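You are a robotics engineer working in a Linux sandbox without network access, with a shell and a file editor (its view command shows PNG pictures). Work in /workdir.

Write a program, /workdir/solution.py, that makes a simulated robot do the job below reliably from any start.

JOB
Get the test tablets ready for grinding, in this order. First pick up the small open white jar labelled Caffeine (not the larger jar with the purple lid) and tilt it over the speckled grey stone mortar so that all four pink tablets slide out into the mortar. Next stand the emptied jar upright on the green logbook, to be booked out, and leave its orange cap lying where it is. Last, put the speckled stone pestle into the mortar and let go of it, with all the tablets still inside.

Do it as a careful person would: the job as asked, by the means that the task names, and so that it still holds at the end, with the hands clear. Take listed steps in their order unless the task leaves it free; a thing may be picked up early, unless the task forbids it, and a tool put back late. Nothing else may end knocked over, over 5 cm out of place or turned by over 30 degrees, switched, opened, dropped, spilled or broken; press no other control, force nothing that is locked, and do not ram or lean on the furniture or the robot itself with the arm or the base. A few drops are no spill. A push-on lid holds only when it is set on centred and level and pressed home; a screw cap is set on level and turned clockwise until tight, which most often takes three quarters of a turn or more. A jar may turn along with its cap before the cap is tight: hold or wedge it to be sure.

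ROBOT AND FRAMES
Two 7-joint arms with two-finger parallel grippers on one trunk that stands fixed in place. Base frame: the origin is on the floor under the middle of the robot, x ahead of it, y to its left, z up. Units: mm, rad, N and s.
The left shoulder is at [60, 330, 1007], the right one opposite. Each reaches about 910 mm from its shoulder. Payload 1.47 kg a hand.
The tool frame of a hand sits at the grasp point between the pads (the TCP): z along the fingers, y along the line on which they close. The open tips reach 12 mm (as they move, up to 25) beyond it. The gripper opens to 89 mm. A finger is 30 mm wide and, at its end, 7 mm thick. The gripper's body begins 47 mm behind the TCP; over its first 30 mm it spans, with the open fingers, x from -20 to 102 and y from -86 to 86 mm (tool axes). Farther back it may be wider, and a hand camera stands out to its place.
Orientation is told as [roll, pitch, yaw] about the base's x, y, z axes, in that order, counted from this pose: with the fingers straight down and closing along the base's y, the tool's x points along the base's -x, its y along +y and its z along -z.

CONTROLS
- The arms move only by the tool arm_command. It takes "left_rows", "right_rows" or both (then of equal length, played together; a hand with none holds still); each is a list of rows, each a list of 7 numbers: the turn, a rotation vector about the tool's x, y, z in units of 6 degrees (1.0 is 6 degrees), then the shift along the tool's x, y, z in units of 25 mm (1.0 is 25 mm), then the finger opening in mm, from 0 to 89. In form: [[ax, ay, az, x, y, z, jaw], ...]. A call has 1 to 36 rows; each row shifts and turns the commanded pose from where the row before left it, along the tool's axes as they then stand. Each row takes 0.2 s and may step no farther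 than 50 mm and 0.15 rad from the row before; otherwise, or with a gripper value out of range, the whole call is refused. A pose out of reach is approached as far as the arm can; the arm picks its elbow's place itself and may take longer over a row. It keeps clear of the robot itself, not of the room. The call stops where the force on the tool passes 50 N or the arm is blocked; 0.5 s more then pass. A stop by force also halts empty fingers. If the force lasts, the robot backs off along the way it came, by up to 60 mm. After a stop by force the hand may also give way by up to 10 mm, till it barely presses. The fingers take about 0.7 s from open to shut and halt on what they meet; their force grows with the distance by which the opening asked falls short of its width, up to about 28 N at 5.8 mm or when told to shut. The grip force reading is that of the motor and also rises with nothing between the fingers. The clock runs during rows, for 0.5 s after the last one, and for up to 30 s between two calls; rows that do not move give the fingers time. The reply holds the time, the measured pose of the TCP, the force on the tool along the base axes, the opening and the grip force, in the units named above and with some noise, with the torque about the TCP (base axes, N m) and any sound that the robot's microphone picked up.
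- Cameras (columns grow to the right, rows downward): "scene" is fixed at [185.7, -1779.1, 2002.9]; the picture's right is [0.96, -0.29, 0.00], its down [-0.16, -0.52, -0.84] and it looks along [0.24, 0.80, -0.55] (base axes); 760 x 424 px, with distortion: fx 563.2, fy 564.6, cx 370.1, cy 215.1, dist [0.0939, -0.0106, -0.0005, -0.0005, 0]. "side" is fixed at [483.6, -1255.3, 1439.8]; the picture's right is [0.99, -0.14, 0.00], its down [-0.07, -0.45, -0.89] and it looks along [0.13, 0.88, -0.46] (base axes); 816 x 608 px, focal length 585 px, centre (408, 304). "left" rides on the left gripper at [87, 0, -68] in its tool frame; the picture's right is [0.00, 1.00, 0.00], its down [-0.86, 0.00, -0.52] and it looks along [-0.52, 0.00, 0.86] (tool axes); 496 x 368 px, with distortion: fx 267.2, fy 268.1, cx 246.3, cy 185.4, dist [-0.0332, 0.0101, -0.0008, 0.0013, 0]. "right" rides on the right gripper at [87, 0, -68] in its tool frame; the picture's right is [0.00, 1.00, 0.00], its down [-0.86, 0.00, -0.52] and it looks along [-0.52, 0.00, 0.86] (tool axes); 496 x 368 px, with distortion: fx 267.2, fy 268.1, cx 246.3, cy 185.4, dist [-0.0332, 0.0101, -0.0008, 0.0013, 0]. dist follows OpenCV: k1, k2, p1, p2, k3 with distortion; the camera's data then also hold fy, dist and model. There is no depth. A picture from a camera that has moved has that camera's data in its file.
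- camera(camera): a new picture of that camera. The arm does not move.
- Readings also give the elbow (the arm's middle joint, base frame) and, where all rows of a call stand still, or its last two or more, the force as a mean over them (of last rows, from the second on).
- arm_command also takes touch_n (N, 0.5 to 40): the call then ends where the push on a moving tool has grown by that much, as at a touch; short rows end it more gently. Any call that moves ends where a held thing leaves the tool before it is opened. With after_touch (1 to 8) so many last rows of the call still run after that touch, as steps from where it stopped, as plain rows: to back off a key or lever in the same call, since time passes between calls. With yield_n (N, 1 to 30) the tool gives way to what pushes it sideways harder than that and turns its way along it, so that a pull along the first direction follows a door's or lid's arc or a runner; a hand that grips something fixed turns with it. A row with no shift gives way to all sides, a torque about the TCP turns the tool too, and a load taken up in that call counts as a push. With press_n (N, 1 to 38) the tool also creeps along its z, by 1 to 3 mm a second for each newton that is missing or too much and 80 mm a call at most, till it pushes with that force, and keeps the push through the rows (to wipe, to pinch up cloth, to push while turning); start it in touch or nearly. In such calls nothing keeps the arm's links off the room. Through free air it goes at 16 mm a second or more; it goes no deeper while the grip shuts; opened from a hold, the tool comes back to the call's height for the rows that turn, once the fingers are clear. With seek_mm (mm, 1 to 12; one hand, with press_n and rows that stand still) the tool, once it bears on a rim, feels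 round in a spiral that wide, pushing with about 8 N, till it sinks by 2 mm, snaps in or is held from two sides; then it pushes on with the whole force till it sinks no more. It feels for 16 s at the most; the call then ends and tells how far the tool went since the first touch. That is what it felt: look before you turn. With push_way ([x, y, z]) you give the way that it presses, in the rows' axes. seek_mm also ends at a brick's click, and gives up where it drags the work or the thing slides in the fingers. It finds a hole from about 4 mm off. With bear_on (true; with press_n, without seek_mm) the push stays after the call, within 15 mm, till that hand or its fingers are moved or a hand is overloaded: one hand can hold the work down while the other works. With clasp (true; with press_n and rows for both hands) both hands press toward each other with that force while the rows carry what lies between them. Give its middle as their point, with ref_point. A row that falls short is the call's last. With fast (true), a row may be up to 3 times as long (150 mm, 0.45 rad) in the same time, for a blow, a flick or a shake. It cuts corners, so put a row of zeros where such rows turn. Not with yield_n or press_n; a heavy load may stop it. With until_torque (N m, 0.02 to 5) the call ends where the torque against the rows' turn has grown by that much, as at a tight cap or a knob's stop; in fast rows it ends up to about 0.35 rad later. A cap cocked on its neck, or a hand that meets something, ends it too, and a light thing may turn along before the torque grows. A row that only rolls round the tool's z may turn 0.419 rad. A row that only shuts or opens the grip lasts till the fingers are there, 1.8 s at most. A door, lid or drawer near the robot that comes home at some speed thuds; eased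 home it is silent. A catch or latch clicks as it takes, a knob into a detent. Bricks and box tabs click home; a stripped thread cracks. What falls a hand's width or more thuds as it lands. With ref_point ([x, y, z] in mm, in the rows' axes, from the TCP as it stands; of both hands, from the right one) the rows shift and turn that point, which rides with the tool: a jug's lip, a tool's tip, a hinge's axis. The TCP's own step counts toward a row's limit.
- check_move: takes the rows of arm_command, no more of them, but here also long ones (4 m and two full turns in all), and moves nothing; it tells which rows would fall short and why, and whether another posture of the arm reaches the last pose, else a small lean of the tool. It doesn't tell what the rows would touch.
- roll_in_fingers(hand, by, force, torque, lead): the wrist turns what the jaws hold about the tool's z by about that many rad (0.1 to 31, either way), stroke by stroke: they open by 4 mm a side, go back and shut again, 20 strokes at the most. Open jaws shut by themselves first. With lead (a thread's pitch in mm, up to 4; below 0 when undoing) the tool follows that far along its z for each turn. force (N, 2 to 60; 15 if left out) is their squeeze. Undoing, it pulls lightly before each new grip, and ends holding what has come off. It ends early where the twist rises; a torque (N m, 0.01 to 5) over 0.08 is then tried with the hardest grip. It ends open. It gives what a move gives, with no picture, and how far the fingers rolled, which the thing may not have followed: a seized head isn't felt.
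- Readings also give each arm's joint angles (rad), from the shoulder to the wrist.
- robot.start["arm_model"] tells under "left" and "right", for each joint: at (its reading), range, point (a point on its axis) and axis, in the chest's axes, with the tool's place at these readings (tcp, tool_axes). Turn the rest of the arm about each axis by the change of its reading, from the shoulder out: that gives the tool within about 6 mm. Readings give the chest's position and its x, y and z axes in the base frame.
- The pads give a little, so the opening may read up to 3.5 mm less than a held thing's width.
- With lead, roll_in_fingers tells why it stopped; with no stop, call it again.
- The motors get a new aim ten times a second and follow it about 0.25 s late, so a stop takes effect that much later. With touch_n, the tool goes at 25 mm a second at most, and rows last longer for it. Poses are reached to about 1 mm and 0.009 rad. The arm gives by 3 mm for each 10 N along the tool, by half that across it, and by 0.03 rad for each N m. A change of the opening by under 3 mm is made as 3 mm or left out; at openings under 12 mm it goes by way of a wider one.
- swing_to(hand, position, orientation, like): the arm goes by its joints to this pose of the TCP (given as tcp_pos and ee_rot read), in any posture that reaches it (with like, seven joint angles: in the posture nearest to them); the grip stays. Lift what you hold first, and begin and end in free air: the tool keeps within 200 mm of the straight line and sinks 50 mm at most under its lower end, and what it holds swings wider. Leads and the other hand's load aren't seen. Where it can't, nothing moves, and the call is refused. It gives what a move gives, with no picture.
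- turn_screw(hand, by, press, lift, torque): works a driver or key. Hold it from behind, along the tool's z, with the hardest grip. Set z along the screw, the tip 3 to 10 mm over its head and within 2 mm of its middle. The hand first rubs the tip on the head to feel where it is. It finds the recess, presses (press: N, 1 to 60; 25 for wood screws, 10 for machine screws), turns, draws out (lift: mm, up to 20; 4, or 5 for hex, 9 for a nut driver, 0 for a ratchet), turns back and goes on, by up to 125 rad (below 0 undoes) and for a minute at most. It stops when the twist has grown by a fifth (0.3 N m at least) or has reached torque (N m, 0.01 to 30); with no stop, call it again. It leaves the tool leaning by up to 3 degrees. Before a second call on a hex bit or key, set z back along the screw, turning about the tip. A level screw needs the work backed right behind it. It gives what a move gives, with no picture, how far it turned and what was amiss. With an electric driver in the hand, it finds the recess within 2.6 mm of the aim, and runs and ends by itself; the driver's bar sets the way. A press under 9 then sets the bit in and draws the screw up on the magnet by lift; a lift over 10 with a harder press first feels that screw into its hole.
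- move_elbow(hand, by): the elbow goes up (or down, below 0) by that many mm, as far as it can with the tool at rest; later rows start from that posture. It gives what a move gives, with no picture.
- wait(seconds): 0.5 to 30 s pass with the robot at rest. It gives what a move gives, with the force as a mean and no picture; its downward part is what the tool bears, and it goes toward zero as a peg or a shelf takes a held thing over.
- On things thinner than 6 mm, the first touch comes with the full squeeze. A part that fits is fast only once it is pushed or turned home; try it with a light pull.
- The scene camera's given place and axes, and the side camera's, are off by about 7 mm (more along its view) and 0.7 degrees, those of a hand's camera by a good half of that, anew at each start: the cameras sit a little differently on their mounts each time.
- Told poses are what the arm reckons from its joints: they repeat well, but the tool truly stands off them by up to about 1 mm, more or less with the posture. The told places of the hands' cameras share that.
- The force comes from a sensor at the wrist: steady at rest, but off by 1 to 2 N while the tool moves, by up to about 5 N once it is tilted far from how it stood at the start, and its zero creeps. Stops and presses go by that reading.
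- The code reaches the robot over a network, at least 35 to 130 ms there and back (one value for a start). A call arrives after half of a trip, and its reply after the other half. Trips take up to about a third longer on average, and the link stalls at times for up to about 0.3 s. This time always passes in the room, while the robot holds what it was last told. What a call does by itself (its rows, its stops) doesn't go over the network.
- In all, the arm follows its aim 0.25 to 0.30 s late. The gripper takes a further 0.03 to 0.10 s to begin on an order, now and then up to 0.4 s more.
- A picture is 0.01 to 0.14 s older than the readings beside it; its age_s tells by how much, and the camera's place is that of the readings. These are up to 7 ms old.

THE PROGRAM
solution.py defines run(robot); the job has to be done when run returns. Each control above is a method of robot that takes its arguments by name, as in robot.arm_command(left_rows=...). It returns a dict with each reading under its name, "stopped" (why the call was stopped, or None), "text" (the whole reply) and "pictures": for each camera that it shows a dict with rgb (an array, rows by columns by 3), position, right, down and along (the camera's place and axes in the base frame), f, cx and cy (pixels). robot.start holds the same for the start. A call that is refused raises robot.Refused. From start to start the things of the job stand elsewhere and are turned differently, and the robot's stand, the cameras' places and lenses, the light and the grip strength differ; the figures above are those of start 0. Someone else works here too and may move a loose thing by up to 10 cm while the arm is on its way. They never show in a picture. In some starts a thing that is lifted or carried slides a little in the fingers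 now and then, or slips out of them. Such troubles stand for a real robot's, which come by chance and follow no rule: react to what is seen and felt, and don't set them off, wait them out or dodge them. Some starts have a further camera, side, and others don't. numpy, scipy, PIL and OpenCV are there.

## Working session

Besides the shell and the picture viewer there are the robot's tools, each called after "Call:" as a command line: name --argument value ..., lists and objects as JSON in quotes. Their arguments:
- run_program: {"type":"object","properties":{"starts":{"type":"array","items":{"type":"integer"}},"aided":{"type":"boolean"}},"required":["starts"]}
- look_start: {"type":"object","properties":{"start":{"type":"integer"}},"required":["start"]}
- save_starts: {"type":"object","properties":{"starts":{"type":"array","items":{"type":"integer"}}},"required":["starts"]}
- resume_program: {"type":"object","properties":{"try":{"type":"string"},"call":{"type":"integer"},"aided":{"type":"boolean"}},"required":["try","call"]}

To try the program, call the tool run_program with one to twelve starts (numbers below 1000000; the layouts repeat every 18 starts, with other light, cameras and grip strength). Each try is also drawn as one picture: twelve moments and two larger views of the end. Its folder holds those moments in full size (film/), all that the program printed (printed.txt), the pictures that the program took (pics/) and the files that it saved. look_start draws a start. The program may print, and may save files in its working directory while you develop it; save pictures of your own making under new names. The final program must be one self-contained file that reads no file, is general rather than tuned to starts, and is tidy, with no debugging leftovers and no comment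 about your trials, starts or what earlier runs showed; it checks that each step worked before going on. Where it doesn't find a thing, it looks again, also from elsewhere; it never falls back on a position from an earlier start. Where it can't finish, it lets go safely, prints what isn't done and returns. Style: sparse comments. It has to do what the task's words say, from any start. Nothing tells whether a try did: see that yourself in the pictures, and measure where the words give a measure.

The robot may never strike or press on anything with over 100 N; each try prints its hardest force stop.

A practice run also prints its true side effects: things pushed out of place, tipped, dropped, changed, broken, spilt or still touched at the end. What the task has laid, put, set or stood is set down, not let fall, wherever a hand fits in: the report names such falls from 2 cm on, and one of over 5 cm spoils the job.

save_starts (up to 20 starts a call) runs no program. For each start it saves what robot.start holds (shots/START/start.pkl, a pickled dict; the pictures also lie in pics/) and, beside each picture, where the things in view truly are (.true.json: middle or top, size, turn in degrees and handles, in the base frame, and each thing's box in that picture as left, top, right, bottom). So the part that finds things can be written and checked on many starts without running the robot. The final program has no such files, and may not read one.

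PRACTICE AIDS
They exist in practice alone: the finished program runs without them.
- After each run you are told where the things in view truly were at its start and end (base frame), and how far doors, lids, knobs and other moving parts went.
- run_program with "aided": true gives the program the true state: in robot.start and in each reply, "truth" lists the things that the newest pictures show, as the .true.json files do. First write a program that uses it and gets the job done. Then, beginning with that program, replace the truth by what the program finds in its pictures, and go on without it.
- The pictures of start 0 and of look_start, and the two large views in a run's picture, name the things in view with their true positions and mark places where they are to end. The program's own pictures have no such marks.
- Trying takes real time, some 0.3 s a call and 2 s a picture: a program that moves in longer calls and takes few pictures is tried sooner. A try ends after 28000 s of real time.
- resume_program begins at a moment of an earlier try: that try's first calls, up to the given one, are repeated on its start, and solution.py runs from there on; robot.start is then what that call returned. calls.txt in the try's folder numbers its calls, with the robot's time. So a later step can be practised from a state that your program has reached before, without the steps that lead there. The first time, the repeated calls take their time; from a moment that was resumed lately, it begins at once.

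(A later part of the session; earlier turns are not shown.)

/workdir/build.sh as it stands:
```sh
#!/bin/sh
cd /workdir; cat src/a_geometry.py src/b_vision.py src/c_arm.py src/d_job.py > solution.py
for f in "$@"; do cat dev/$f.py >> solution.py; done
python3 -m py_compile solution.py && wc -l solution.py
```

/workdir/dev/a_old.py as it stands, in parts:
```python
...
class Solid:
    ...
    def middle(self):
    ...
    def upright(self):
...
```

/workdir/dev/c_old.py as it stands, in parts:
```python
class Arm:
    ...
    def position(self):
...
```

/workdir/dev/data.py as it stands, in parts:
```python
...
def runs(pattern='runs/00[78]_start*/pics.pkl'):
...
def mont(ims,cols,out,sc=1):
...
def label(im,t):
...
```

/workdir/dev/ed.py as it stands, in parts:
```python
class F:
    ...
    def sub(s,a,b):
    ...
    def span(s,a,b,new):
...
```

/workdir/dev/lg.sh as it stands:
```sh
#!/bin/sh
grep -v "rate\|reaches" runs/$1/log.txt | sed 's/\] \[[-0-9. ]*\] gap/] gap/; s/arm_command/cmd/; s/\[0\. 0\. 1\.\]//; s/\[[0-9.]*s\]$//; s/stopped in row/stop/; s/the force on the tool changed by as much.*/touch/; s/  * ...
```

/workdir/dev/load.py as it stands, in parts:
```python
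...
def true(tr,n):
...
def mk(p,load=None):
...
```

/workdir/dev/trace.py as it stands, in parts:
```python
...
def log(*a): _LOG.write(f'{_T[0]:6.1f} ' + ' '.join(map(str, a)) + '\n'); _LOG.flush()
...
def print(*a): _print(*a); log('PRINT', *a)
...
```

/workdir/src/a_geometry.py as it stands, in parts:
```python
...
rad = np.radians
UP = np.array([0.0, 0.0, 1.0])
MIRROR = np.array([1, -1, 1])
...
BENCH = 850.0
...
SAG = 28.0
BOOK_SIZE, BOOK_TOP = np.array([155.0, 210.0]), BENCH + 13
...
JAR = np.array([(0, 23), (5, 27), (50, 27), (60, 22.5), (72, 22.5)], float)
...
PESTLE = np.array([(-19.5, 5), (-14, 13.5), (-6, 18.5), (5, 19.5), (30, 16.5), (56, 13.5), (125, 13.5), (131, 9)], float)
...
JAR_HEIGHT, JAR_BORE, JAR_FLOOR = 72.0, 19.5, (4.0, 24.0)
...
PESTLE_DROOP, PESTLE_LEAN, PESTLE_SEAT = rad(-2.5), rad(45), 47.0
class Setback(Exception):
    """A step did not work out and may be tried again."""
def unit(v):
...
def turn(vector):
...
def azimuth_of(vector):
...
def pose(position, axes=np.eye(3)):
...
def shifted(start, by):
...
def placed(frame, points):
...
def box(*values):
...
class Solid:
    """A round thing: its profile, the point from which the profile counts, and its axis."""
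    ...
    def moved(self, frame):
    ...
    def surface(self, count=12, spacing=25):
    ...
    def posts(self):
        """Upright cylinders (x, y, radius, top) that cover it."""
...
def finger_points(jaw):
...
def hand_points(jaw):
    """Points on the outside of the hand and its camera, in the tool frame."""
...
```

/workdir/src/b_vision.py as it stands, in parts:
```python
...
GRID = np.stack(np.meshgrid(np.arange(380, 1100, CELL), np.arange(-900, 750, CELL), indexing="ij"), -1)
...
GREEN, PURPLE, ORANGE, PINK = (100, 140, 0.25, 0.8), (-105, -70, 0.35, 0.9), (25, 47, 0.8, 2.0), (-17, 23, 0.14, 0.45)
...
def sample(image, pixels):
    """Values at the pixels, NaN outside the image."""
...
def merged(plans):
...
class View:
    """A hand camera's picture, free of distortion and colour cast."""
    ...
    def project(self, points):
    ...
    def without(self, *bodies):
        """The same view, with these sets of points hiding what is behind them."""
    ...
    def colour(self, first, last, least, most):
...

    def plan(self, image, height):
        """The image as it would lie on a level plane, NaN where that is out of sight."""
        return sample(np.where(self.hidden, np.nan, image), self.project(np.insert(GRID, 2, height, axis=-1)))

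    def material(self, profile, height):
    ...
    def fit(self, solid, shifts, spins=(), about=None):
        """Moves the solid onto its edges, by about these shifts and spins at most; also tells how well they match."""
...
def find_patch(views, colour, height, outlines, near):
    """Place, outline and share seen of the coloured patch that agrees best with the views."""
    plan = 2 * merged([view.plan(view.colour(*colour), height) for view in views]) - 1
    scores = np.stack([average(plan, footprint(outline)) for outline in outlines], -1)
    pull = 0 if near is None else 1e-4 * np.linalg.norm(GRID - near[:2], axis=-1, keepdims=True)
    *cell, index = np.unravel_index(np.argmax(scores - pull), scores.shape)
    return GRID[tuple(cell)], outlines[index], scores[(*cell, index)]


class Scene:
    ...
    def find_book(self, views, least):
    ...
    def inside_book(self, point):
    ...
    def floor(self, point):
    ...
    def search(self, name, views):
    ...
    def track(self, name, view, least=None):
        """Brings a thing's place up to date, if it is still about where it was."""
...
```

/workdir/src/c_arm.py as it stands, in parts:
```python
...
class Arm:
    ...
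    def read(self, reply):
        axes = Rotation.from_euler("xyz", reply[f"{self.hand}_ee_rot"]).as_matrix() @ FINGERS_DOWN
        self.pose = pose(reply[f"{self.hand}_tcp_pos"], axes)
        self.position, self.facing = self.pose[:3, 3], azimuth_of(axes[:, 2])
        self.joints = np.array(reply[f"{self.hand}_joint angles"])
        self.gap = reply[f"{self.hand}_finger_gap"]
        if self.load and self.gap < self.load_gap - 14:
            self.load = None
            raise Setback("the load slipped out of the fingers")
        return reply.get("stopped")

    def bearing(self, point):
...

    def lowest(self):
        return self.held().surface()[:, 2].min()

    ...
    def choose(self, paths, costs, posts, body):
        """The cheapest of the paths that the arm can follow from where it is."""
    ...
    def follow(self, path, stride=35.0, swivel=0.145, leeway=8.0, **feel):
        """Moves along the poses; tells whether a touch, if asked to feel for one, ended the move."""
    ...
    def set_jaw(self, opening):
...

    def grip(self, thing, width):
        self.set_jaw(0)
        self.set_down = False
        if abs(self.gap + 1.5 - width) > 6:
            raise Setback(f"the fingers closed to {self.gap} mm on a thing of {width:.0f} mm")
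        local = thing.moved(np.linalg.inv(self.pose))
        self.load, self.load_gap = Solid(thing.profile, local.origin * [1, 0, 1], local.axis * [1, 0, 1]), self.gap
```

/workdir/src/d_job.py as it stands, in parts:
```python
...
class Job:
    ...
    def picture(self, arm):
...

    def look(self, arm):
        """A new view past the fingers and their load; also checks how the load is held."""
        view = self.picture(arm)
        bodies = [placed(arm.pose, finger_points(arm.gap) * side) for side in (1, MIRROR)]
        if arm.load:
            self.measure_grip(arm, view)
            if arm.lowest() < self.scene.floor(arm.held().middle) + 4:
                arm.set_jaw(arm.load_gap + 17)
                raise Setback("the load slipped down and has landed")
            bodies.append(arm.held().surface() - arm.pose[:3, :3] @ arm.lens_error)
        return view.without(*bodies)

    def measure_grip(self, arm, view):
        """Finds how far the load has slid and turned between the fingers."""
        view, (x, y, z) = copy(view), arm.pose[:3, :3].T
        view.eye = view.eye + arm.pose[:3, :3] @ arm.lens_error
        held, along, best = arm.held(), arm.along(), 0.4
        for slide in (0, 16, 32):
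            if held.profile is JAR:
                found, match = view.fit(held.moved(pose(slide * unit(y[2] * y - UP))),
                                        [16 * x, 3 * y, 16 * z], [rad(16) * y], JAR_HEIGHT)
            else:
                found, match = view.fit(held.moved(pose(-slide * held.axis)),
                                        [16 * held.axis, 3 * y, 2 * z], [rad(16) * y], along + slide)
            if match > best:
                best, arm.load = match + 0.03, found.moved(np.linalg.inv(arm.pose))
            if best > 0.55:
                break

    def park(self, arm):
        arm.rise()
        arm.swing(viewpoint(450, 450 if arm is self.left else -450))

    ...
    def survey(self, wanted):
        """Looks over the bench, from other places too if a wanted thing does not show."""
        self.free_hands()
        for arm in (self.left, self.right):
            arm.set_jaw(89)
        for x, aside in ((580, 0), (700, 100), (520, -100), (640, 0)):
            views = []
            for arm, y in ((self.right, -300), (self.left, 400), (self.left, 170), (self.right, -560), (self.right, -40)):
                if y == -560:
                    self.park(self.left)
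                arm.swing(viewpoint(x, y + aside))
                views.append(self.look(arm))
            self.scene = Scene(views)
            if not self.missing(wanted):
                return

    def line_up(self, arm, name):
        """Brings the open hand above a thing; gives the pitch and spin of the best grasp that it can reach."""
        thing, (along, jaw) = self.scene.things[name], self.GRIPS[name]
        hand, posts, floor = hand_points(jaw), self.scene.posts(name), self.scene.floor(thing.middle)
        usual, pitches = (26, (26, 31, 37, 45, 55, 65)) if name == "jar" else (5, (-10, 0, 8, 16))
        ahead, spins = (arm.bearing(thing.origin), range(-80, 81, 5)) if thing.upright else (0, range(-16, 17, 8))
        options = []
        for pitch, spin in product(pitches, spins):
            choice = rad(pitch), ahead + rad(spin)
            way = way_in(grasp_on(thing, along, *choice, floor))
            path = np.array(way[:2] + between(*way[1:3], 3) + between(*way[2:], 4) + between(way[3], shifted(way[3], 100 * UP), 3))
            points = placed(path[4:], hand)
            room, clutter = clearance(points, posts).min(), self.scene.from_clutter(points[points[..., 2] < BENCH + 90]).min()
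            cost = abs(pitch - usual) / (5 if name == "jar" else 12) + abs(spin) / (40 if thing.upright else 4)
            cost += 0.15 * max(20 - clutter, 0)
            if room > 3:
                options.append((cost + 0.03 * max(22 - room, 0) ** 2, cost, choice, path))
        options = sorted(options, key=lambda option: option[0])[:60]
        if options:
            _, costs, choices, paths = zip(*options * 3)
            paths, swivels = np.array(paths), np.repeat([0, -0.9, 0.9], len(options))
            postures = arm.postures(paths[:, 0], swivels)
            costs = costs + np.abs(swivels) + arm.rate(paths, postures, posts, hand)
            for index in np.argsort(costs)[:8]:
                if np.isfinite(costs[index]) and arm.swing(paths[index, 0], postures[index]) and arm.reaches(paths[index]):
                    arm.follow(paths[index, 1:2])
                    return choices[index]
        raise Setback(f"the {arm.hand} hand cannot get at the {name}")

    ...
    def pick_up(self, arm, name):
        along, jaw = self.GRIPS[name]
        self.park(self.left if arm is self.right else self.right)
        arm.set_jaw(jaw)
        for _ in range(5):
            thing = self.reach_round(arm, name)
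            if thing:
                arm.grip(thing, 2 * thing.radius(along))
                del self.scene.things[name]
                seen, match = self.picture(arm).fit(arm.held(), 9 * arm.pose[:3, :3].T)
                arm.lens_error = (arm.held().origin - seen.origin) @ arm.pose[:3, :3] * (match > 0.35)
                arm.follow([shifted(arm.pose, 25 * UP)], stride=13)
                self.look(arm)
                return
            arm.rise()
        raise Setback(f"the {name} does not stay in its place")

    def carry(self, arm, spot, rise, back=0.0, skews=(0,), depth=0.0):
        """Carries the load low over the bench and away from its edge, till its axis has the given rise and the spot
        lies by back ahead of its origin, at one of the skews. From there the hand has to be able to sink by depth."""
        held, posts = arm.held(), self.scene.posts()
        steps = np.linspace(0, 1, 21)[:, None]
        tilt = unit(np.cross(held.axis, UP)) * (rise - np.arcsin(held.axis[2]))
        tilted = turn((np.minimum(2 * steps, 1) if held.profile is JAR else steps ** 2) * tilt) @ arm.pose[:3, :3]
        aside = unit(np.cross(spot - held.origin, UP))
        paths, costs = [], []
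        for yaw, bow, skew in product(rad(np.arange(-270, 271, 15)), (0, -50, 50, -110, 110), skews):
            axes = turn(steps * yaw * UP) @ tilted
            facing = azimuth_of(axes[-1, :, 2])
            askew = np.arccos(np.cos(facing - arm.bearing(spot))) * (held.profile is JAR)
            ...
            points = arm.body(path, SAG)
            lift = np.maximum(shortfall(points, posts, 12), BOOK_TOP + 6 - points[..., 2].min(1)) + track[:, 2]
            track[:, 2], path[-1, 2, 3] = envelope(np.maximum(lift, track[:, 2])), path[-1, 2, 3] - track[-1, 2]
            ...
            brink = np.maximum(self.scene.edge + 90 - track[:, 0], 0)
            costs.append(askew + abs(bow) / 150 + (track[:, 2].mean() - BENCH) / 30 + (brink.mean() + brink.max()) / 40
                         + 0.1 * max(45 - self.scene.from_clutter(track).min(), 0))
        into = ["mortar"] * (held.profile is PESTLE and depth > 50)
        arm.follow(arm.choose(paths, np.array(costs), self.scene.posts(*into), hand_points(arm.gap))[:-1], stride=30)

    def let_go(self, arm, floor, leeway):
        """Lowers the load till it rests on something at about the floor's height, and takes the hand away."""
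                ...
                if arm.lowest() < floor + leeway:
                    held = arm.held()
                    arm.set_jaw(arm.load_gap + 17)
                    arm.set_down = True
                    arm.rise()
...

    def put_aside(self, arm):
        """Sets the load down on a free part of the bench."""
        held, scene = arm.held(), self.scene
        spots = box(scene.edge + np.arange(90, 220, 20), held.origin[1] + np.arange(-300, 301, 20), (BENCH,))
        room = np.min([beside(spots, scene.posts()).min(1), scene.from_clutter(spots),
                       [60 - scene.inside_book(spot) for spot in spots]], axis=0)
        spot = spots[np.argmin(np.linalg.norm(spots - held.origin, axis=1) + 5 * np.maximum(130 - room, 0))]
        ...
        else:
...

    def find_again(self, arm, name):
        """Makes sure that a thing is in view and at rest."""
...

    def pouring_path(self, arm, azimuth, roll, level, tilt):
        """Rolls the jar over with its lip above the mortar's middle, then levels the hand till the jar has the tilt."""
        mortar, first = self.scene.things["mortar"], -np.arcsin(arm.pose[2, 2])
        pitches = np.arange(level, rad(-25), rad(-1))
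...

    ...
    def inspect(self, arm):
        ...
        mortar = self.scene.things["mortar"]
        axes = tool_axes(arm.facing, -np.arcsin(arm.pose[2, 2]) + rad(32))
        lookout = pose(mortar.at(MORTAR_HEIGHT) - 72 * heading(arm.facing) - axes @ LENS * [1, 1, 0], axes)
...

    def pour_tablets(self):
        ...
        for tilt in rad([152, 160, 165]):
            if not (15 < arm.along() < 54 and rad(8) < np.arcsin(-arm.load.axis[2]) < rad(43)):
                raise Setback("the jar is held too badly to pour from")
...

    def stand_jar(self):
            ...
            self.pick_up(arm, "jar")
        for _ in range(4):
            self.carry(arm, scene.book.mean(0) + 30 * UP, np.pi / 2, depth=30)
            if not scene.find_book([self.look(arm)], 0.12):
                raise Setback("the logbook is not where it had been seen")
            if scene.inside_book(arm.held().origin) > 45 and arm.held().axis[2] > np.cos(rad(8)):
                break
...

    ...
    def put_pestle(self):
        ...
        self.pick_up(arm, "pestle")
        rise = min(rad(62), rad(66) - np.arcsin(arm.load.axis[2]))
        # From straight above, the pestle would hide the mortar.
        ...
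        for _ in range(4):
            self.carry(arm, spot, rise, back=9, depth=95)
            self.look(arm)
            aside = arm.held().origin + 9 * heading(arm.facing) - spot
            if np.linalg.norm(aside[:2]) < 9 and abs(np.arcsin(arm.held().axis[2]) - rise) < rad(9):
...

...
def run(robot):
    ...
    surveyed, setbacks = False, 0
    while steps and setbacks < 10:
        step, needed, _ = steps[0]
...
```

```bash
cd /workdir && cat > dev/w1.py <<'E'
exec(open('/workdir/dev/load.py').read())
import re
def wide(view,tool,load,err):
    view=copy(view); x,y,z=tool[:3,:3].T; view.eye=view.eye+tool[:3,:3]@err
    held=load.moved(tool); best=(0,None); out=[]
    for tilt,slide in product((0,32,-32),(0,16,32)):
        ax=turn(rad(tilt)*y)
        g=held.moved(pose(slide*unit(y[2]*y-UP))).moved(pose(tool[:3,3]-ax@tool[:3,3],ax))
        f,m=view.fit(g,[16*x,3*y,16*z],[rad(16)*y],JAR_HEIGHT); out.append(round(m,2))
        if m>best[0]: best=(m,f)
    return best,out
ims=[]
for s in (20,25,34,23,26):
    P=pickle.load(open(f'runs/016_start{s}/pics.pkl','rb')); L=open(f'runs/016_start{s}/log.txt').read().split('\n')
    for i,l in enumerate(L):
        m=re.search(r'pic (\d+) right',l)
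        if m: k=int(m.group(1))
        m=re.search(r'measure_grip right .*along (\S+) pitch (\S+) rise (\S+) mid \[(.*?)\] err \[(.*?)\] TRUE \[(.*?)\] (\d+)',l)
        if m:
            mid=np.array(m.group(4).split(),float); t=np.array(m.group(6).split(','),float)
            if np.linalg.norm(mid-t)>9 or float(m.group(1))>50:
                p=P[k]; ax=np.array([np.cos(rad(26)),0,-np.sin(rad(26))]); load=Solid(JAR,-36*ax,ax)
                (mm,f),out=wide(View(p[4]),p[2],load,np.array(m.group(5).split(),float))
                lf=f.moved(np.linalg.inv(p[2]))
                print(s,k,p[0][-18:],'gap',p[3],np.array(out),f.middle.round(),round(np.degrees(np.arccos(f.axis[2]))),'TRUE',t,m.group(7),'pitch',round(np.degrees(np.arcsin(-lf.axis[2]))),'low',f.surface()[:,2].min().round())
                ims.append(label(p[4]['rgb'],f'{s} {k}'))
mont(ims[:12],4,'v/a.png',0.6)
E
python3 dev/w1.py
```

```text
20 13 stand_jar gap 51.4 [0.05 0.06 0.15 0.17 0.12 0.04 0.1  0.12 0.15] [ 635. -456.  909.] 45 TRUE [ 662. -465.  905.] 39 pitch 67 low 868.0
20 14 s/put_aside/let_go gap 51.4 [0.05 0.04 0.16 0.15 0.16 0.03 0.17 0.26 0.15] [ 753. -365.  919.] 47 TRUE [ 775. -365.  892.] 45 pitch -25 low 878.0
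20 15 s/put_aside/let_go gap 51.4 [0.08 0.06 0.15 0.13 0.12 0.07 0.28 0.27 0.16] [ 753. -366.  919.] 49 TRUE [ 774. -365.  891.] 47 pitch -26 low 878.0
20 16 s/put_aside/let_go gap 51.4 [0.02 0.07 0.16 0.16 0.17 0.07 0.06 0.13 0.17] [ 765. -366.  897.] 52 TRUE [ 773. -365.  891.] 50 pitch 75 low 857.0
25 47 s/put_aside/let_go gap 51.5 [0.09 0.69 0.7  0.56 0.57 0.53 0.12 0.7  0.7 ] [ 586. -650.  885.] 0 TRUE [ 587. -653.  886.] 0 pitch 25 low 849.0
25 59 s/put_aside/let_go gap 51.2 [0.07 0.11 0.1  0.19 0.2  0.15 0.17 0.25 0.66] [ 595. -655.  892.] 39 TRUE [ 595. -659.  892.] 38 pitch -13 low 850.0
25 60 s/put_aside/let_go gap 51.2 [0.   0.11 0.1  0.21 0.21 0.15 0.18 0.16 0.65] [ 595. -655.  893.] 40 TRUE [ 595. -659.  892.] 39 pitch -14 low 851.0
25 61 s/put_aside/let_go gap 51.2 [0.04 0.11 0.11 0.22 0.21 0.15 0.16 0.17 0.14] [ 599. -651.  908.] 44 TRUE [ 595. -659.  892.] 39 pitch 69 low 866.0
34 9 ur_tablets/pick_up gap 51.5 [0.4  0.41 0.4  0.6  0.6  0.59 0.27 0.33 0.35] [824. -97. 887.] 2 TRUE [827. -96. 887.] 3 pitch 53 low 850.0
34 34 s/put_aside/let_go gap 48.8 [0.14 0.17 0.15 0.08 0.18 0.19 0.11 0.11 0.37] [ 636. -624.  883.] 34 TRUE [ 637. -620.  893.] 36 pitch -5 low 841.0
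34 35 s/put_aside/let_go gap 48.8 [0.05 0.17 0.17 0.15 0.18 0.19 0.11 0.11 0.37] [ 636. -624.  883.] 35 TRUE [ 636. -620.  893.] 36 pitch -6 low 841.0
34 36 s/put_aside/let_go gap 48.8 [0.06 0.16 0.17 0.1  0.17 0.18 0.16 0.16 0.38] [ 636. -624.  883.] 35 TRUE [ 636. -620.  892.] 37 pitch -7 low 841.0
23 24 stand_jar gap 51.2 [0.19 0.65 0.62 0.51 0.53 0.53 0.13 0.63 0.63] [ 635. -488.  898.] 1 TRUE [ 638. -490.  899.] 0 pitch 26 low 861.0
26 10 r/find_again/drift gap 51.1 [0.56 0.58 0.57 0.49 0.5  0.49 0.06 0.6  0.57] [ 586. -158.  987.] 4 TRUE [ 585. -163.  989.] 4 pitch 28 low 950.0
26 11 tablets/pour/drift gap 51.1 [0.58 0.57 0.57 0.5  0.5  0.5  0.09 0.52 0.59] [ 586. -159.  988.] 4 TRUE [ 585. -163.  989.] 4 pitch 27 low 951.0
26 12 ur_tablets/inspect gap 51.1 [0.55 0.52 0.48 0.57 0.55 0.56 0.06 0.48 0.38] [ 551. -150. 1020.] 14 TRUE [ 550. -153. 1023.] 14 pitch 41 low 980.0
26 13 stand_jar gap 51.1 [0.59 0.59 0.4  0.6  0.61 0.59 0.4  0.4  0.38] [ 648. -571.  929.] 2 TRUE [ 642. -570.  931.] 0 pitch 40 low 892.0
```

View /workdir/v/a.png

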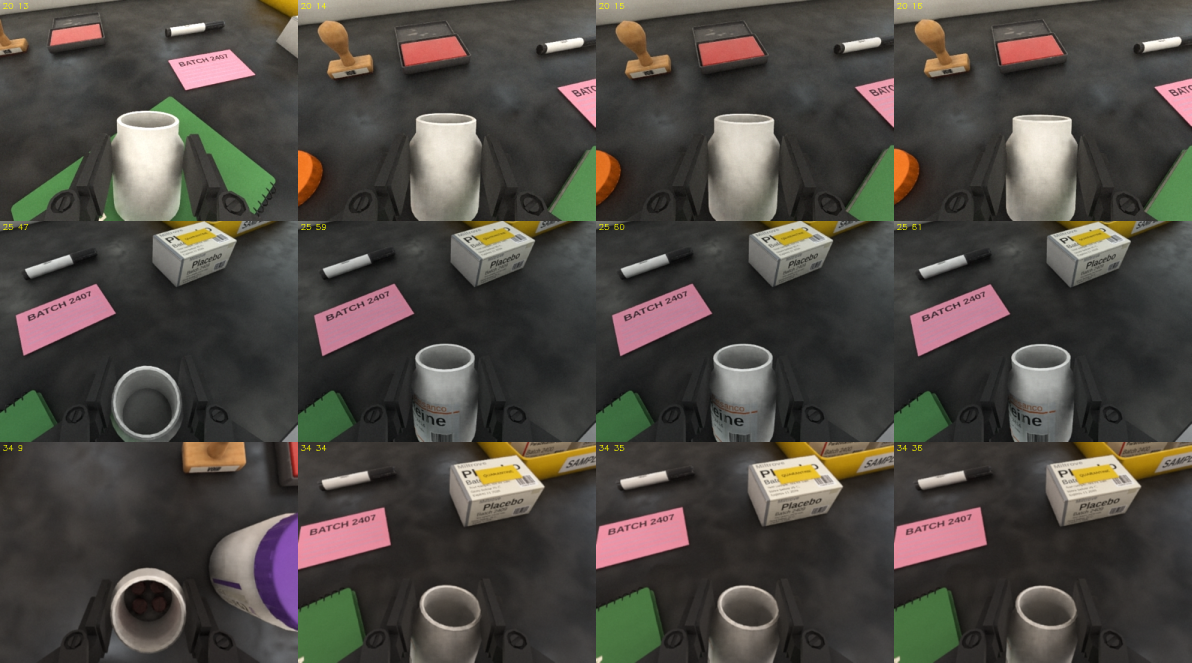

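```bash
cd /workdir && dev/lg.sh 016_start25 | grep -v " fit " | grep -n "pic 59" | head -1; dev/lg.sh 016_start25 | grep -v " fit " | grep -B12 -A3 "pic 59" ; dev/lg.sh 016_start34 | grep -v " fit " | grep -B10 -A2 "pic 34"; dev/lg.sh 016_start34 | grep -v " fit " | grep -B5 -A8 "pic 9 "
```

```text
236: 363.7 #181 pic 59 right survey/free_hands/put_aside/let_go
 346.3 #173 cmd right 2 [ 586. -648. 910.] gap 51.8 F [0.0, -0.2, -0.2] 
 346.3 #174 pic 57 right stand_jar/pick_up
 346.3 measure_grip right . -> None along 36 pitch 26 rise 90 mid [ 586. -648. 911.] err [ 3. -0. -3.] TRUE [587.0, -653.0, 911.0] 0 
 353.0 #176 cmd right 22 [ 570. -472. 928.] gap 51.8 F [0.2, 0.0, -0.3] 
 353.0 carry right [ 570. -472. 893.] 1.57 -> None 
 353.0 #177 pic 58 right stand_jar
 353.0 measure_grip right . -> None along 36 pitch 26 rise 90 mid [ 570. -472. 928.] err [ 3. -0. -3.] TRUE [572.0, -476.0, 929.0] 0 
 353.0 find_book (.) 0.12 -> False [ 570. -472. 863.] 
 353.0 PRINT Setback: the logbook is not where it had been seen.
 362.7 #179 cmd right 22 [ 592. -653. 921.] gap 51.2 F [-0.2, -0.1, -0.3] 
 362.7 carry right [ 592. -652.15 885. ] 1.57 -> None 
 363.7 #180 cmd right 11 [ 593. -653. 920.] gap 51.2 F [-0.3, 0.1, 0.3] stop 2 (right hand): touch
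 363.7 #181 pic 59 right survey/free_hands/put_aside/let_go
 363.7 measure_grip right . -> None along 36 pitch 26 rise 90 mid [ 593. -653. 920.] err [ 3. -0. -3.] TRUE [595.0, -659.0, 892.0] 38 
 366.4 #182 cmd right 10 [ 593. -653. 920.] gap 51.2 F [-0.3, 0.3, 0.5] stop 3 (right hand): touch
 366.4 #183 pic 60 right survey/free_hands/put_aside/let_go
 179.0 inspect right -> (0 4) 
 186.4 #99 cmd right 24 [ 632. -443. 932.] gap 51.3 F [-0.3, 2.5, 0.7] 
 186.4 carry right [ 628. -442. 893.] 1.57 -> None 
 186.4 #100 pic 33 right stand_jar
 186.4 measure_grip right . -> None along 40 pitch 29 rise 88 mid [ 624. -443. 929.] err [ 2. -1. -2.] TRUE [626.0, -442.0, 929.0] 2 
 186.4 find_book (.) 0.12 -> False [ 628. -442. 863.] 
 186.4 PRINT Setback: the logbook is not where it had been seen.
 196.4 #102 cmd right 22 [ 646. -625. 927.] gap 48.8 F [0.1, 2.7, 3.4] 
 196.4 carry right [ 638. -622.67 885. ] 1.57 -> None 
 197.4 #103 cmd right 11 [ 646. -625. 927.] gap 48.8 F [-0.6, 1.9, 1.6] stop 2 (right hand): touch
 197.4 #104 pic 34 right survey/free_hands/put_aside/let_go
 197.4 measure_grip right . -> None along 40 pitch 29 rise 90 mid [ 639. -623. 924.] err [ 2. -1. -2.] TRUE [637.0, -620.0, 893.0] 36 
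 200.2 #105 cmd right 11 [ 646. -625. 927.] gap 48.8 F [-0.8, 2.1, 1.0] stop 3 (right hand): touch
 41.0 #22 pic 7 right pour_tablets/pick_up/reach_round/drift
 41.0 drift right jar 0.30 -> 0.75 S([825. -97. 886.] )TRUE [826.0, -95.0, 886.0] 0 
 42.8 #23 cmd right 1 [823. -97. 887.] gap 52.0 F [-0.5, 1.0, 0.0] 
 42.8 #24 pic 8 right pour_tablets/pick_up
 44.0 #25 cmd right 2 [822. -97. 912.] gap 51.5 F [-0.3, 0.7, -0.4] 
 44.0 #26 pic 9 right pour_tablets/pick_up
 44.0 measure_grip right . -> None along 61 pitch 51 rise 86 mid [824. -97. 886.] err [-0. -1. -2.] TRUE [827.0, -96.0, 887.0] 3 
 45.8 #27 cmd right 1 [822. -97. 912.] gap 68.8 F [-0.2, 0.5, -0.3] 
 45.8 PRINT Setback: the load slipped down and has landed.
 48.7 #28 cmd right 8 [ 772. -95. 1116.] gap 68.8 F [-0.2, 1.0, 0.3] 
 49.4 #29 cmd left 1 [ 433. 450. 1181.] gap 88.8 F [0.2, 0.3, -0.2] 
 51.1 #30 cmd right 1 [ 772. -95. 1117.] gap 88.8 F [0.1, 1.0, 0.4] 
 53.3 #31 swing_to right 0 [ 563. -301. 1181.] gap 88.8 F [-0.3, 1.5, 0.1] 
 53.3 #32 pic 10 right survey
```

```bash
cd /workdir && python3 - <<'E'
s=open('dev/w1.py').read()
a=s.index("    for tilt,slide in"); b=s.index("        f,m=view.fit")
s=s[:a]+"""    down=unit(y[2]*y-UP)
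    for tilt,slide,ahead in [(0,0,0),(0,16,0),(0,32,0),*product((-36,36),(12,30),(-12,12))]:
        mid=held.middle+slide*down+ahead*np.cross(y,down); ax=turn(rad(tilt)*y)@held.axis
        g=Solid(JAR,mid-36*ax,ax)
"""+s[b:]
open('dev/w1.py','w').write(s)
E
python3 dev/w1.py | cut -c1-200
```

```text
20 13 stand_jar gap 51.4 [0.05 0.06 0.15 0.16 0.62 0.54 0.6  0.13 0.13 0.23 0.24] [ 659. -464.  907.] 42 TRUE [ 662. -465.  905.] 39 pitch -19 low 865.0
20 14 s/put_aside/let_go gap 51.4 [0.05 0.04 0.16 0.26 0.14 0.13 0.14 0.17 0.13 0.29 0.11] [ 772. -364.  881.] 58 TRUE [ 775. -365.  892.] 45 pitch 80 low 842.0
20 15 s/put_aside/let_go gap 51.4 [0.08 0.06 0.15 0.27 0.13 0.16 0.14 0.15 0.12 0.26 0.12] [ 753. -365.  919.] 50 TRUE [ 774. -365.  891.] 47 pitch -28 low 879.0
20 16 s/put_aside/let_go gap 51.4 [0.02 0.07 0.16 0.09 0.14 0.17 0.14 0.11 0.17 0.23 0.28] [ 769. -363.  879.] 51 TRUE [ 773. -365.  891.] 50 pitch 74 low 839.0
25 47 s/put_aside/let_go gap 51.5 [0.09 0.69 0.7  0.66 0.33 0.68 0.4  0.42 0.55 0.54 0.56] [ 586. -650.  885.] 0 TRUE [ 587. -653.  886.] 0 pitch 25 low 849.0
25 59 s/put_aside/let_go gap 51.2 [0.07 0.11 0.1  0.66 0.16 0.65 0.65 0.19 0.21 0.24 0.15] [ 595. -654.  893.] 39 TRUE [ 595. -659.  892.] 38 pitch -13 low 850.0
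25 60 s/put_aside/let_go gap 51.2 [0.   0.11 0.1  0.65 0.17 0.64 0.65 0.2  0.22 0.27 0.14] [ 595. -654.  893.] 40 TRUE [ 595. -659.  892.] 39 pitch -15 low 850.0
25 61 s/put_aside/let_go gap 51.2 [0.04 0.11 0.11 0.64 0.17 0.65 0.65 0.21 0.19 0.3  0.13] [ 594. -654.  893.] 41 TRUE [ 595. -659.  892.] 39 pitch -15 low 850.0
34 9 ur_tablets/pick_up gap 51.5 [0.4  0.41 0.4  0.35 0.17 0.33 0.39 0.58 0.6  0.58 0.61] [824. -97. 887.] 4 TRUE [827. -96. 887.] 3 pitch 51 low 850.0
34 34 s/put_aside/let_go gap 48.8 [0.14 0.17 0.15 0.11 0.11 0.37 0.2  0.15 0.2  0.41 0.2 ] [ 631. -623.  908.] 55 TRUE [ 637. -620.  893.] 36 pitch 83 low 868.0
34 35 s/put_aside/let_go gap 48.8 [0.05 0.17 0.17 0.18 0.12 0.38 0.19 0.16 0.18 0.38 0.19] [ 632. -623.  907.] 50 TRUE [ 636. -620.  893.] 36 pitch 78 low 867.0
34 36 s/put_aside/let_go gap 48.8 [0.06 0.16 0.17 0.1  0.12 0.38 0.2  0.17 0.18 0.12 0.19] [ 636. -624.  883.] 35 TRUE [ 636. -620.  892.] 37 pitch -6 low 841.0
23 24 stand_jar gap 51.2 [0.19 0.65 0.62 0.57 0.22 0.57 0.14 0.53 0.51 0.54 0.53] [ 635. -488.  898.] 1 TRUE [ 638. -490.  899.] 0 pitch 26 low 861.0
26 10 r/find_again/drift gap 51.1 [0.56 0.58 0.57 0.6  0.08 0.52 0.37 0.25 0.49 0.47 0.49] [ 586. -158.  987.] 5 TRUE [ 585. -163.  989.] 4 pitch 28 low 950.0
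26 11 tablets/pour/drift gap 51.1 [0.58 0.57 0.57 0.59 0.08 0.6  0.38 0.51 0.5  0.5  0.5 ] [ 586. -158.  988.] 4 TRUE [ 585. -163.  989.] 4 pitch 27 low 950.0
26 12 ur_tablets/inspect gap 51.1 [0.55 0.52 0.48 0.45 0.08 0.38 0.07 0.54 0.55 0.54 0.55] [ 552. -150. 1021.] 15 TRUE [ 550. -153. 1023.] 14 pitch 41 low 980.0
26 13 stand_jar gap 51.1 [0.59 0.59 0.4  0.39 0.39 0.39 0.4  0.59 0.6  0.5  0.6 ] [ 648. -571.  929.] 2 TRUE [ 642. -570.  931.] 0 pitch 40 low 892.0
```

```bash
cd /workdir && cat dev/ed.py && cp -r src dev/src_v16 && python3 - <<'E'
exec(open('/workdir/dev/ed.py').read())
d=F('d')
d.span('''    def look(self, arm):''','''    def park(self, arm):''','''    def look(self, arm):
        """A new view past the fingers and their load; also checks how the load is held."""
        view = self.picture(arm)
        bodies = [placed(arm.pose, finger_points(arm.gap) * side) for side in (1, MIRROR)]
        if arm.load:
            self.measure_grip(arm, view)
            if arm.lowest() < self.scene.floor(arm.held().middle) + 3:
                arm.release()
                raise Setback("the load slipped down and has landed")
            bodies.append(arm.held().surface() - arm.pose[:3, :3] @ arm.lens_error)
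        return view.without(*bodies)

    def measure_grip(self, arm, view):
        """Finds how far the load has slid and turned between the fingers."""
        view, (x, y, z) = copy(view), arm.pose[:3, :3].T
        view.eye = view.eye + arm.pose[:3, :3] @ arm.lens_error
        held, along, down, best = arm.held(), arm.along(), unit(y[2] * y - UP), 0.4
        tipped = product((12, 30), (-12, 12), rad([-36, 36])) if held.profile is JAR else []
        for slide, ahead, tilt in [(0, 0, 0), (16, 0, 0), (32, 0, 0), *tipped]:
            if held.profile is JAR:
                middle, axis = held.middle + slide * down + ahead * np.cross(y, down), turn(tilt * y) @ held.axis
                found, match = view.fit(Solid(JAR, middle - JAR_HEIGHT / 2 * axis, axis),
                                        [16 * x, 3 * y, 16 * z], [rad(16) * y], JAR_HEIGHT)
            else:
                found, match = view.fit(held.moved(pose(-slide * held.axis)),
                                        [16 * held.axis, 3 * y, 2 * z], [rad(16) * y], along + slide)
            if match > best + 0.1 * abs(tilt):
                best, arm.load = match + 0.03, found.moved(np.linalg.inv(arm.pose))
            if best > 0.55:
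                break

''')
d.sub('''        usual, pitches = (26, (26, 31, 37, 45, 55, 65)) if name == "jar" else (5, (-10, 0, 8, 16))
        ahead, spins = (arm.bearing(thing.origin), range(-80, 81, 5)) if thing.upright else (0, range(-16, 17, 8))
''','''        usual, pitches = (26, (26, 31, 37, 45, 55, 65)) if name == "jar" else (5, (-10, 0, 8, 16))
        ahead, spins = (arm.bearing(thing.origin), range(-80, 81, 5)) if thing.upright else (0, range(-16, 17, 8))
        if name == "jar" and not thing.upright:
            pitches, spins = (26, 40, 55, 16, 4, -8, -25, -40), range(-30, 31, 10)
''')
d.sub('''arm.follow([shifted(arm.pose, 25 * UP)], stride=13)''','''arm.follow([shifted(arm.pose, 16 * UP)], stride=8)''')
d.sub('''        """Carries the load low over the bench and away from its edge, till its axis has the given rise and the spot
        lies by back ahead of its origin, at one of the skews. From there the hand has to be able to sink by depth."""
''','''        """Carries the load low over the bench and away from its edge, till its axis has the given rise and the spot
        lies by back ahead of its origin, at one of the skews. From there the hand has to be able to sink by depth.
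        Gives the views taken on the way."""
''')
d.sub('''        paths, costs = [], []
        for yaw, bow, skew''','''        paths, costs, lowest = [], [], BOOK_TOP + 10 - SAG * (held.profile is JAR)
        for yaw, bow, skew''')
d.sub('''BOOK_TOP + 6 - points[..., 2].min(1))''','''lowest - points[..., 2].min(1))''')
d.sub('''(track[:, 2].mean() - BENCH) / 30''','''(track[:, 2].mean() - BENCH) / 15''')
d.sub('''        arm.follow(arm.choose(paths, np.array(costs), self.scene.posts(*into), hand_points(arm.gap))[:-1], stride=30)
''','''        path = arm.choose(paths, np.array(costs), self.scene.posts(*into), hand_points(arm.gap))[:-1]
        return self.convey(arm, path, 45 if held.profile is JAR else np.inf)

    def convey(self, arm, path, leg):
        """Follows a path; near the bench, where a slipping load would drag, the grip is checked after each leg."""
        load, views, stops = arm.load, [], []
        for index, stop in enumerate(path):
            sunk = load.moved(stop).middle[2] - arm.load.moved(stop).middle[2]
            stops.append(shifted(stop, max(sunk, 0) * UP))
            ahead = path[min(index + 1, len(path) - 1)]
            low = load.moved(stop).surface()[:, 2].min() < BOOK_TOP + 50
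            if stop is ahead or low and np.linalg.norm(ahead[:2, 3] - arm.position[:2]) > leg:
                arm.follow(stops, stride=30)
                views, stops = views + [self.look(arm)], []
        return views
''')
d.sub('''                    held = arm.held()
                    arm.set_jaw(arm.load_gap + 17)
''','''                    held = arm.release()
''')
d.span('''        if held.profile is JAR:
            self.carry(arm, spot + 35''','''    def find_again''','''        rise = PESTLE_DROOP if held.profile is PESTLE else 0 if awkward else min(rad(74) + arm.grip_pitch(), np.pi / 2)
        self.carry(arm, spot + (23 + 32 * np.cos(rise)) * UP, rise, depth=25)
        self.let_go(arm, self.scene.floor(spot), 25)

''')
d.sub('''        held, scene = arm.held(), self.scene
        spots = box(scene.edge + np.arange(90, 220, 20), ''','''        held, scene = arm.held(), self.scene
        # A jar that cannot be stood up from this grip is laid down nearer, to be taken anew.
        awkward = held.profile is JAR and arm.grip_pitch() < rad(-12)
        spots = box(scene.edge + np.arange(90, 120 if awkward else 220, 20), ''')
d.sub('''rad(8) < np.arcsin(-arm.load.axis[2]) < rad(43)''','''rad(8) < arm.grip_pitch() < rad(43)''')
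d.sub('''rad(66) - np.arcsin(arm.load.axis[2]))''','''rad(66) + arm.grip_pitch())''')
d.span('''        for _ in range(4):
            self.carry(arm, scene.book''','''            if scene.inside_book(arm.held().origin) > 45''','''        views = []
        for _ in range(4):
            if arm.grip_pitch() < rad(12):
                raise Setback("the jar is held too badly to stand it on the logbook")
            views += self.carry(arm, scene.book.mean(0) + 12 * UP, np.pi / 2, depth=12)
            if not scene.find_book(views[-4:], 0.1):
                raise Setback("the logbook is not where it had been seen")
''')
d.sub('''            self.carry(arm, spot, rise, back=9, depth=95)
            self.look(arm)
''','''            self.carry(arm, spot, rise, back=9, depth=95)
''')
d.sub('''        mortar, first = self.scene.things["mortar"], -np.arcsin(arm.pose[2, 2])''','''        mortar, first = self.scene.things["mortar"], arm.pitch''')
d.sub('''-np.arcsin(arm.pose[2, 2]) + rad(32))''','''arm.pitch + rad(32))''')
d.sub('setbacks < 10','setbacks < 14')
c=F('c')
c.sub('''        self.position, self.facing = self.pose[:3, 3], azimuth_of(axes[:, 2])''','''        self.position, self.facing, self.pitch = self.pose[:3, 3], azimuth_of(axes[:, 2]), -np.arcsin(np.clip(axes[2, 2], -1, 1))''')
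c.sub('''    def lowest(self):''','''    def grip_pitch(self):
        """How far the fingers would point below level with the load's axis upright."""
        return np.arcsin(-self.load.axis[2])

    def lowest(self):''')
c.sub('''    def grip(self, thing, width):''','''    def release(self):
        """Opens the fingers round a load that rests; a jar that leans on its edge is first turned toward upright."""
        held, closing = self.held(), self.pose[:3, 1]
        if held.profile is JAR and 0.5 < held.axis[2] < np.cos(rad(10)):
            edge = min(held.surface(24), key=lambda point: point[2])
            lean = np.clip(np.arcsin(np.cross(held.axis, UP) @ closing), self.pitch - rad(70), self.pitch - rad(10))
            axes = turn(np.linspace(0, lean, 7)[:, None] * closing)
            self.follow(list(pose(edge + 2 * UP - axes @ edge, axes) @ self.pose), leeway=np.inf)
        held = self.held()
        self.set_jaw(self.load_gap + 17)
        return held

    def grip(self, thing, width):''')
E
grep -n "find_again(arm, \"mortar\")" -B2 -A3 src/d_job.py
```

```text
class F:
    def __init__(s,n): s.p='/workdir/src/'+{'a':'a_geometry','b':'b_vision','c':'c_arm','d':'d_job'}[n]+'.py'; s.s=open(s.p).read()
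    def sub(s,a,b):
        assert s.s.count(a)==1,(s.s.count(a),a); s.s=s.s.replace(a,b); open(s.p,'w').write(s.s); return s
    def span(s,a,b,new):
        i=s.s.index(a); j=s.s.index(b,i) if b else len(s.s); s.s=s.s[:i]+new+s.s[j:]; open(s.p,'w').write(s.s); return s
264-        for _ in range(3):
265-            self.carry(arm, self.scene.things["mortar"].at(MORTAR_HEIGHT + 32), np.pi / 2, back=105)
266:            self.find_again(arm, "mortar")
267-            mortar, mouth = self.scene.things["mortar"], arm.load.at(JAR_HEIGHT)
268-            if np.linalg.norm((arm.held().origin + 105 * heading(arm.facing) - mortar.origin)[:2]) > 25:
269-                continue
--
342-        # From straight above, the pestle would hide the mortar.
343-        self.carry(arm, scene.things["mortar"].at(MORTAR_HEIGHT + 40), rise, back=160, skews=rad([-38, 38]))
344:        self.find_again(arm, "mortar")
345-        spot = scene.things["mortar"].at(MORTAR_HEIGHT + 50)
346-        for _ in range(4):
347-            self.carry(arm, spot, rise, back=9, depth=95)
```

```bash
cd /workdir && python3 - <<'E'
exec(open('/workdir/dev/ed.py').read())
b=F('b')
b.sub('''    def plan(self, image, height):
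        """The image as it would lie on a level plane, NaN where that is out of sight."""
        return sample(np.where(self.hidden, np.nan, image), self.project(np.insert(GRID, 2, height, axis=-1)))
''','''    def plan(self, image, height, sure=False):
        """The image as it would lie on a level plane; NaN where that is out of sight, except at the sure pixels."""
        return sample(np.where(sure | ~self.hidden, image, np.nan), self.project(np.insert(GRID, 2, height, axis=-1)))
''')
b.sub('''    plan = 2 * merged([view.plan(view.colour(*colour), height) for view in views]) - 1
''','''    masks = [view.colour(*colour) for view in views]
    plan = 2 * merged([view.plan(mask, height, mask) for view, mask in zip(views, masks)]) - 1
''')
E
cat > dev/w2.py <<'E'
exec(open('/workdir/dev/load.py').read())
ax=np.array([np.cos(rad(26)),0,-np.sin(rad(26))]); load=Solid(JAR,-36*ax,ax)
corners = box((-0.5, 0.5), (-0.5, 0.5), (0,)) * [*BOOK_SIZE, 0]
outlines = [corners @ turn(azimuth * UP) for azimuth in rad(np.arange(0, 180, 6))]
for s,P in runs('runs/016_start*/pics.pkl').items():
    for p in [p for p in P if p[0]=='stand_jar'][:1]:
        t=true(p[5],'sample logbook')
        pl,o,sh=find_patch([mk(p,load)],GREEN,BOOK_TOP,outlines,p[2][:3,3])
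        print(s,pl,t and t['centre'],round(sh,2))
E
python3 dev/w2.py; ./build.sh trace
```

```text
20 [ 644. -462.] [645.0, -463.0, 856.0] 0.19
21 [ 584. -370.] [592.0, -378.0, 856.0] 0.18
23 [ 638. -486.] [648.0, -490.0, 856.0] 0.22
24 [ 790. -318.] [792.0, -319.0, 856.0] 0.21
25 [ 564. -470.] [576.0, -476.0, 856.0] 0.22
26 [ 644. -570.] [639.0, -570.0, 856.0] 0.27
27 [ 688. -548.] [690.0, -548.0, 856.0] 0.17
28 [ 622. -450.] [631.0, -453.0, 856.0] 0.12
31 [ 636. -526.] [642.0, -513.0, 856.0] 0.15
32 [ 638. -468.] [639.0, -468.0, 856.0] 0.18
34 [ 624. -442.] [634.0, -440.0, 856.0] 0.22
35 [ 700. -380.] [701.0, -378.0, 856.0] 0.21
1136 solution.py
```

Call:
run_program --starts '[20]' --aided true

```text
start 20: the program ran to its end; ended at 148 s after 96 calls; force stops 0; side effects: none; picture: runs/017_start20/film.png
truly, at the start (base frame, mm): tablet jar middle [577.0, -156.0, 886.0], turned 104.0 degrees; mortar middle [623.0, -19.0, 895.0], turned 113.0 degrees; tablet middle [575.0, -144.0, 857.0], turned 99.0 degrees; tablet middle [565.0, -158.0, 857.0], turned 139.0 degrees; tablet middle [579.0, -168.0, 857.0], turned 179.0 degrees; tablet middle [589.0, -154.0, 857.0], turned -141.0 degrees; sample logbook middle [645.0, -463.0, 856.0], turned 25.0 degrees; pestle middle [705.0, 169.0, 869.0], turned 95.0 degrees
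truly, at the end (base frame, mm): tablet jar middle [648.0, -461.0, 899.0], turned 74.0 degrees; mortar middle [623.0, -19.0, 895.0], turned 113.0 degrees; tablet middle [638.0, -45.0, 877.0], turned 158.0 degrees; tablet middle [626.0, -35.0, 877.0], turned 173.0 degrees; tablet middle [602.0, -16.0, 877.0], turned -171.0 degrees; sample logbook middle [645.0, -463.0, 856.0], turned 25.0 degrees; pestle middle [609.0, -35.0, 933.0], turned 64.0 degrees; bench towel middle [679.0, 628.0, 851.0], its own corners [[558.0, 779.0, 852.0], [567.0, 481.0, 852.0], [790.0, 482.0, 851.0], [782.0, 779.0, 851.0]], 100% lying open
truly, parts that move: prep bench fifth drawer slides from 0 (shut) to 380 (open) mm: 0 at the start, 0 to 0 on the way, 0 at the end; prep bench fourth drawer slides from 0 (shut) to 380 (open) mm: 0 at the start, 0 to 0 on the way, 0 at the end
Done.
```

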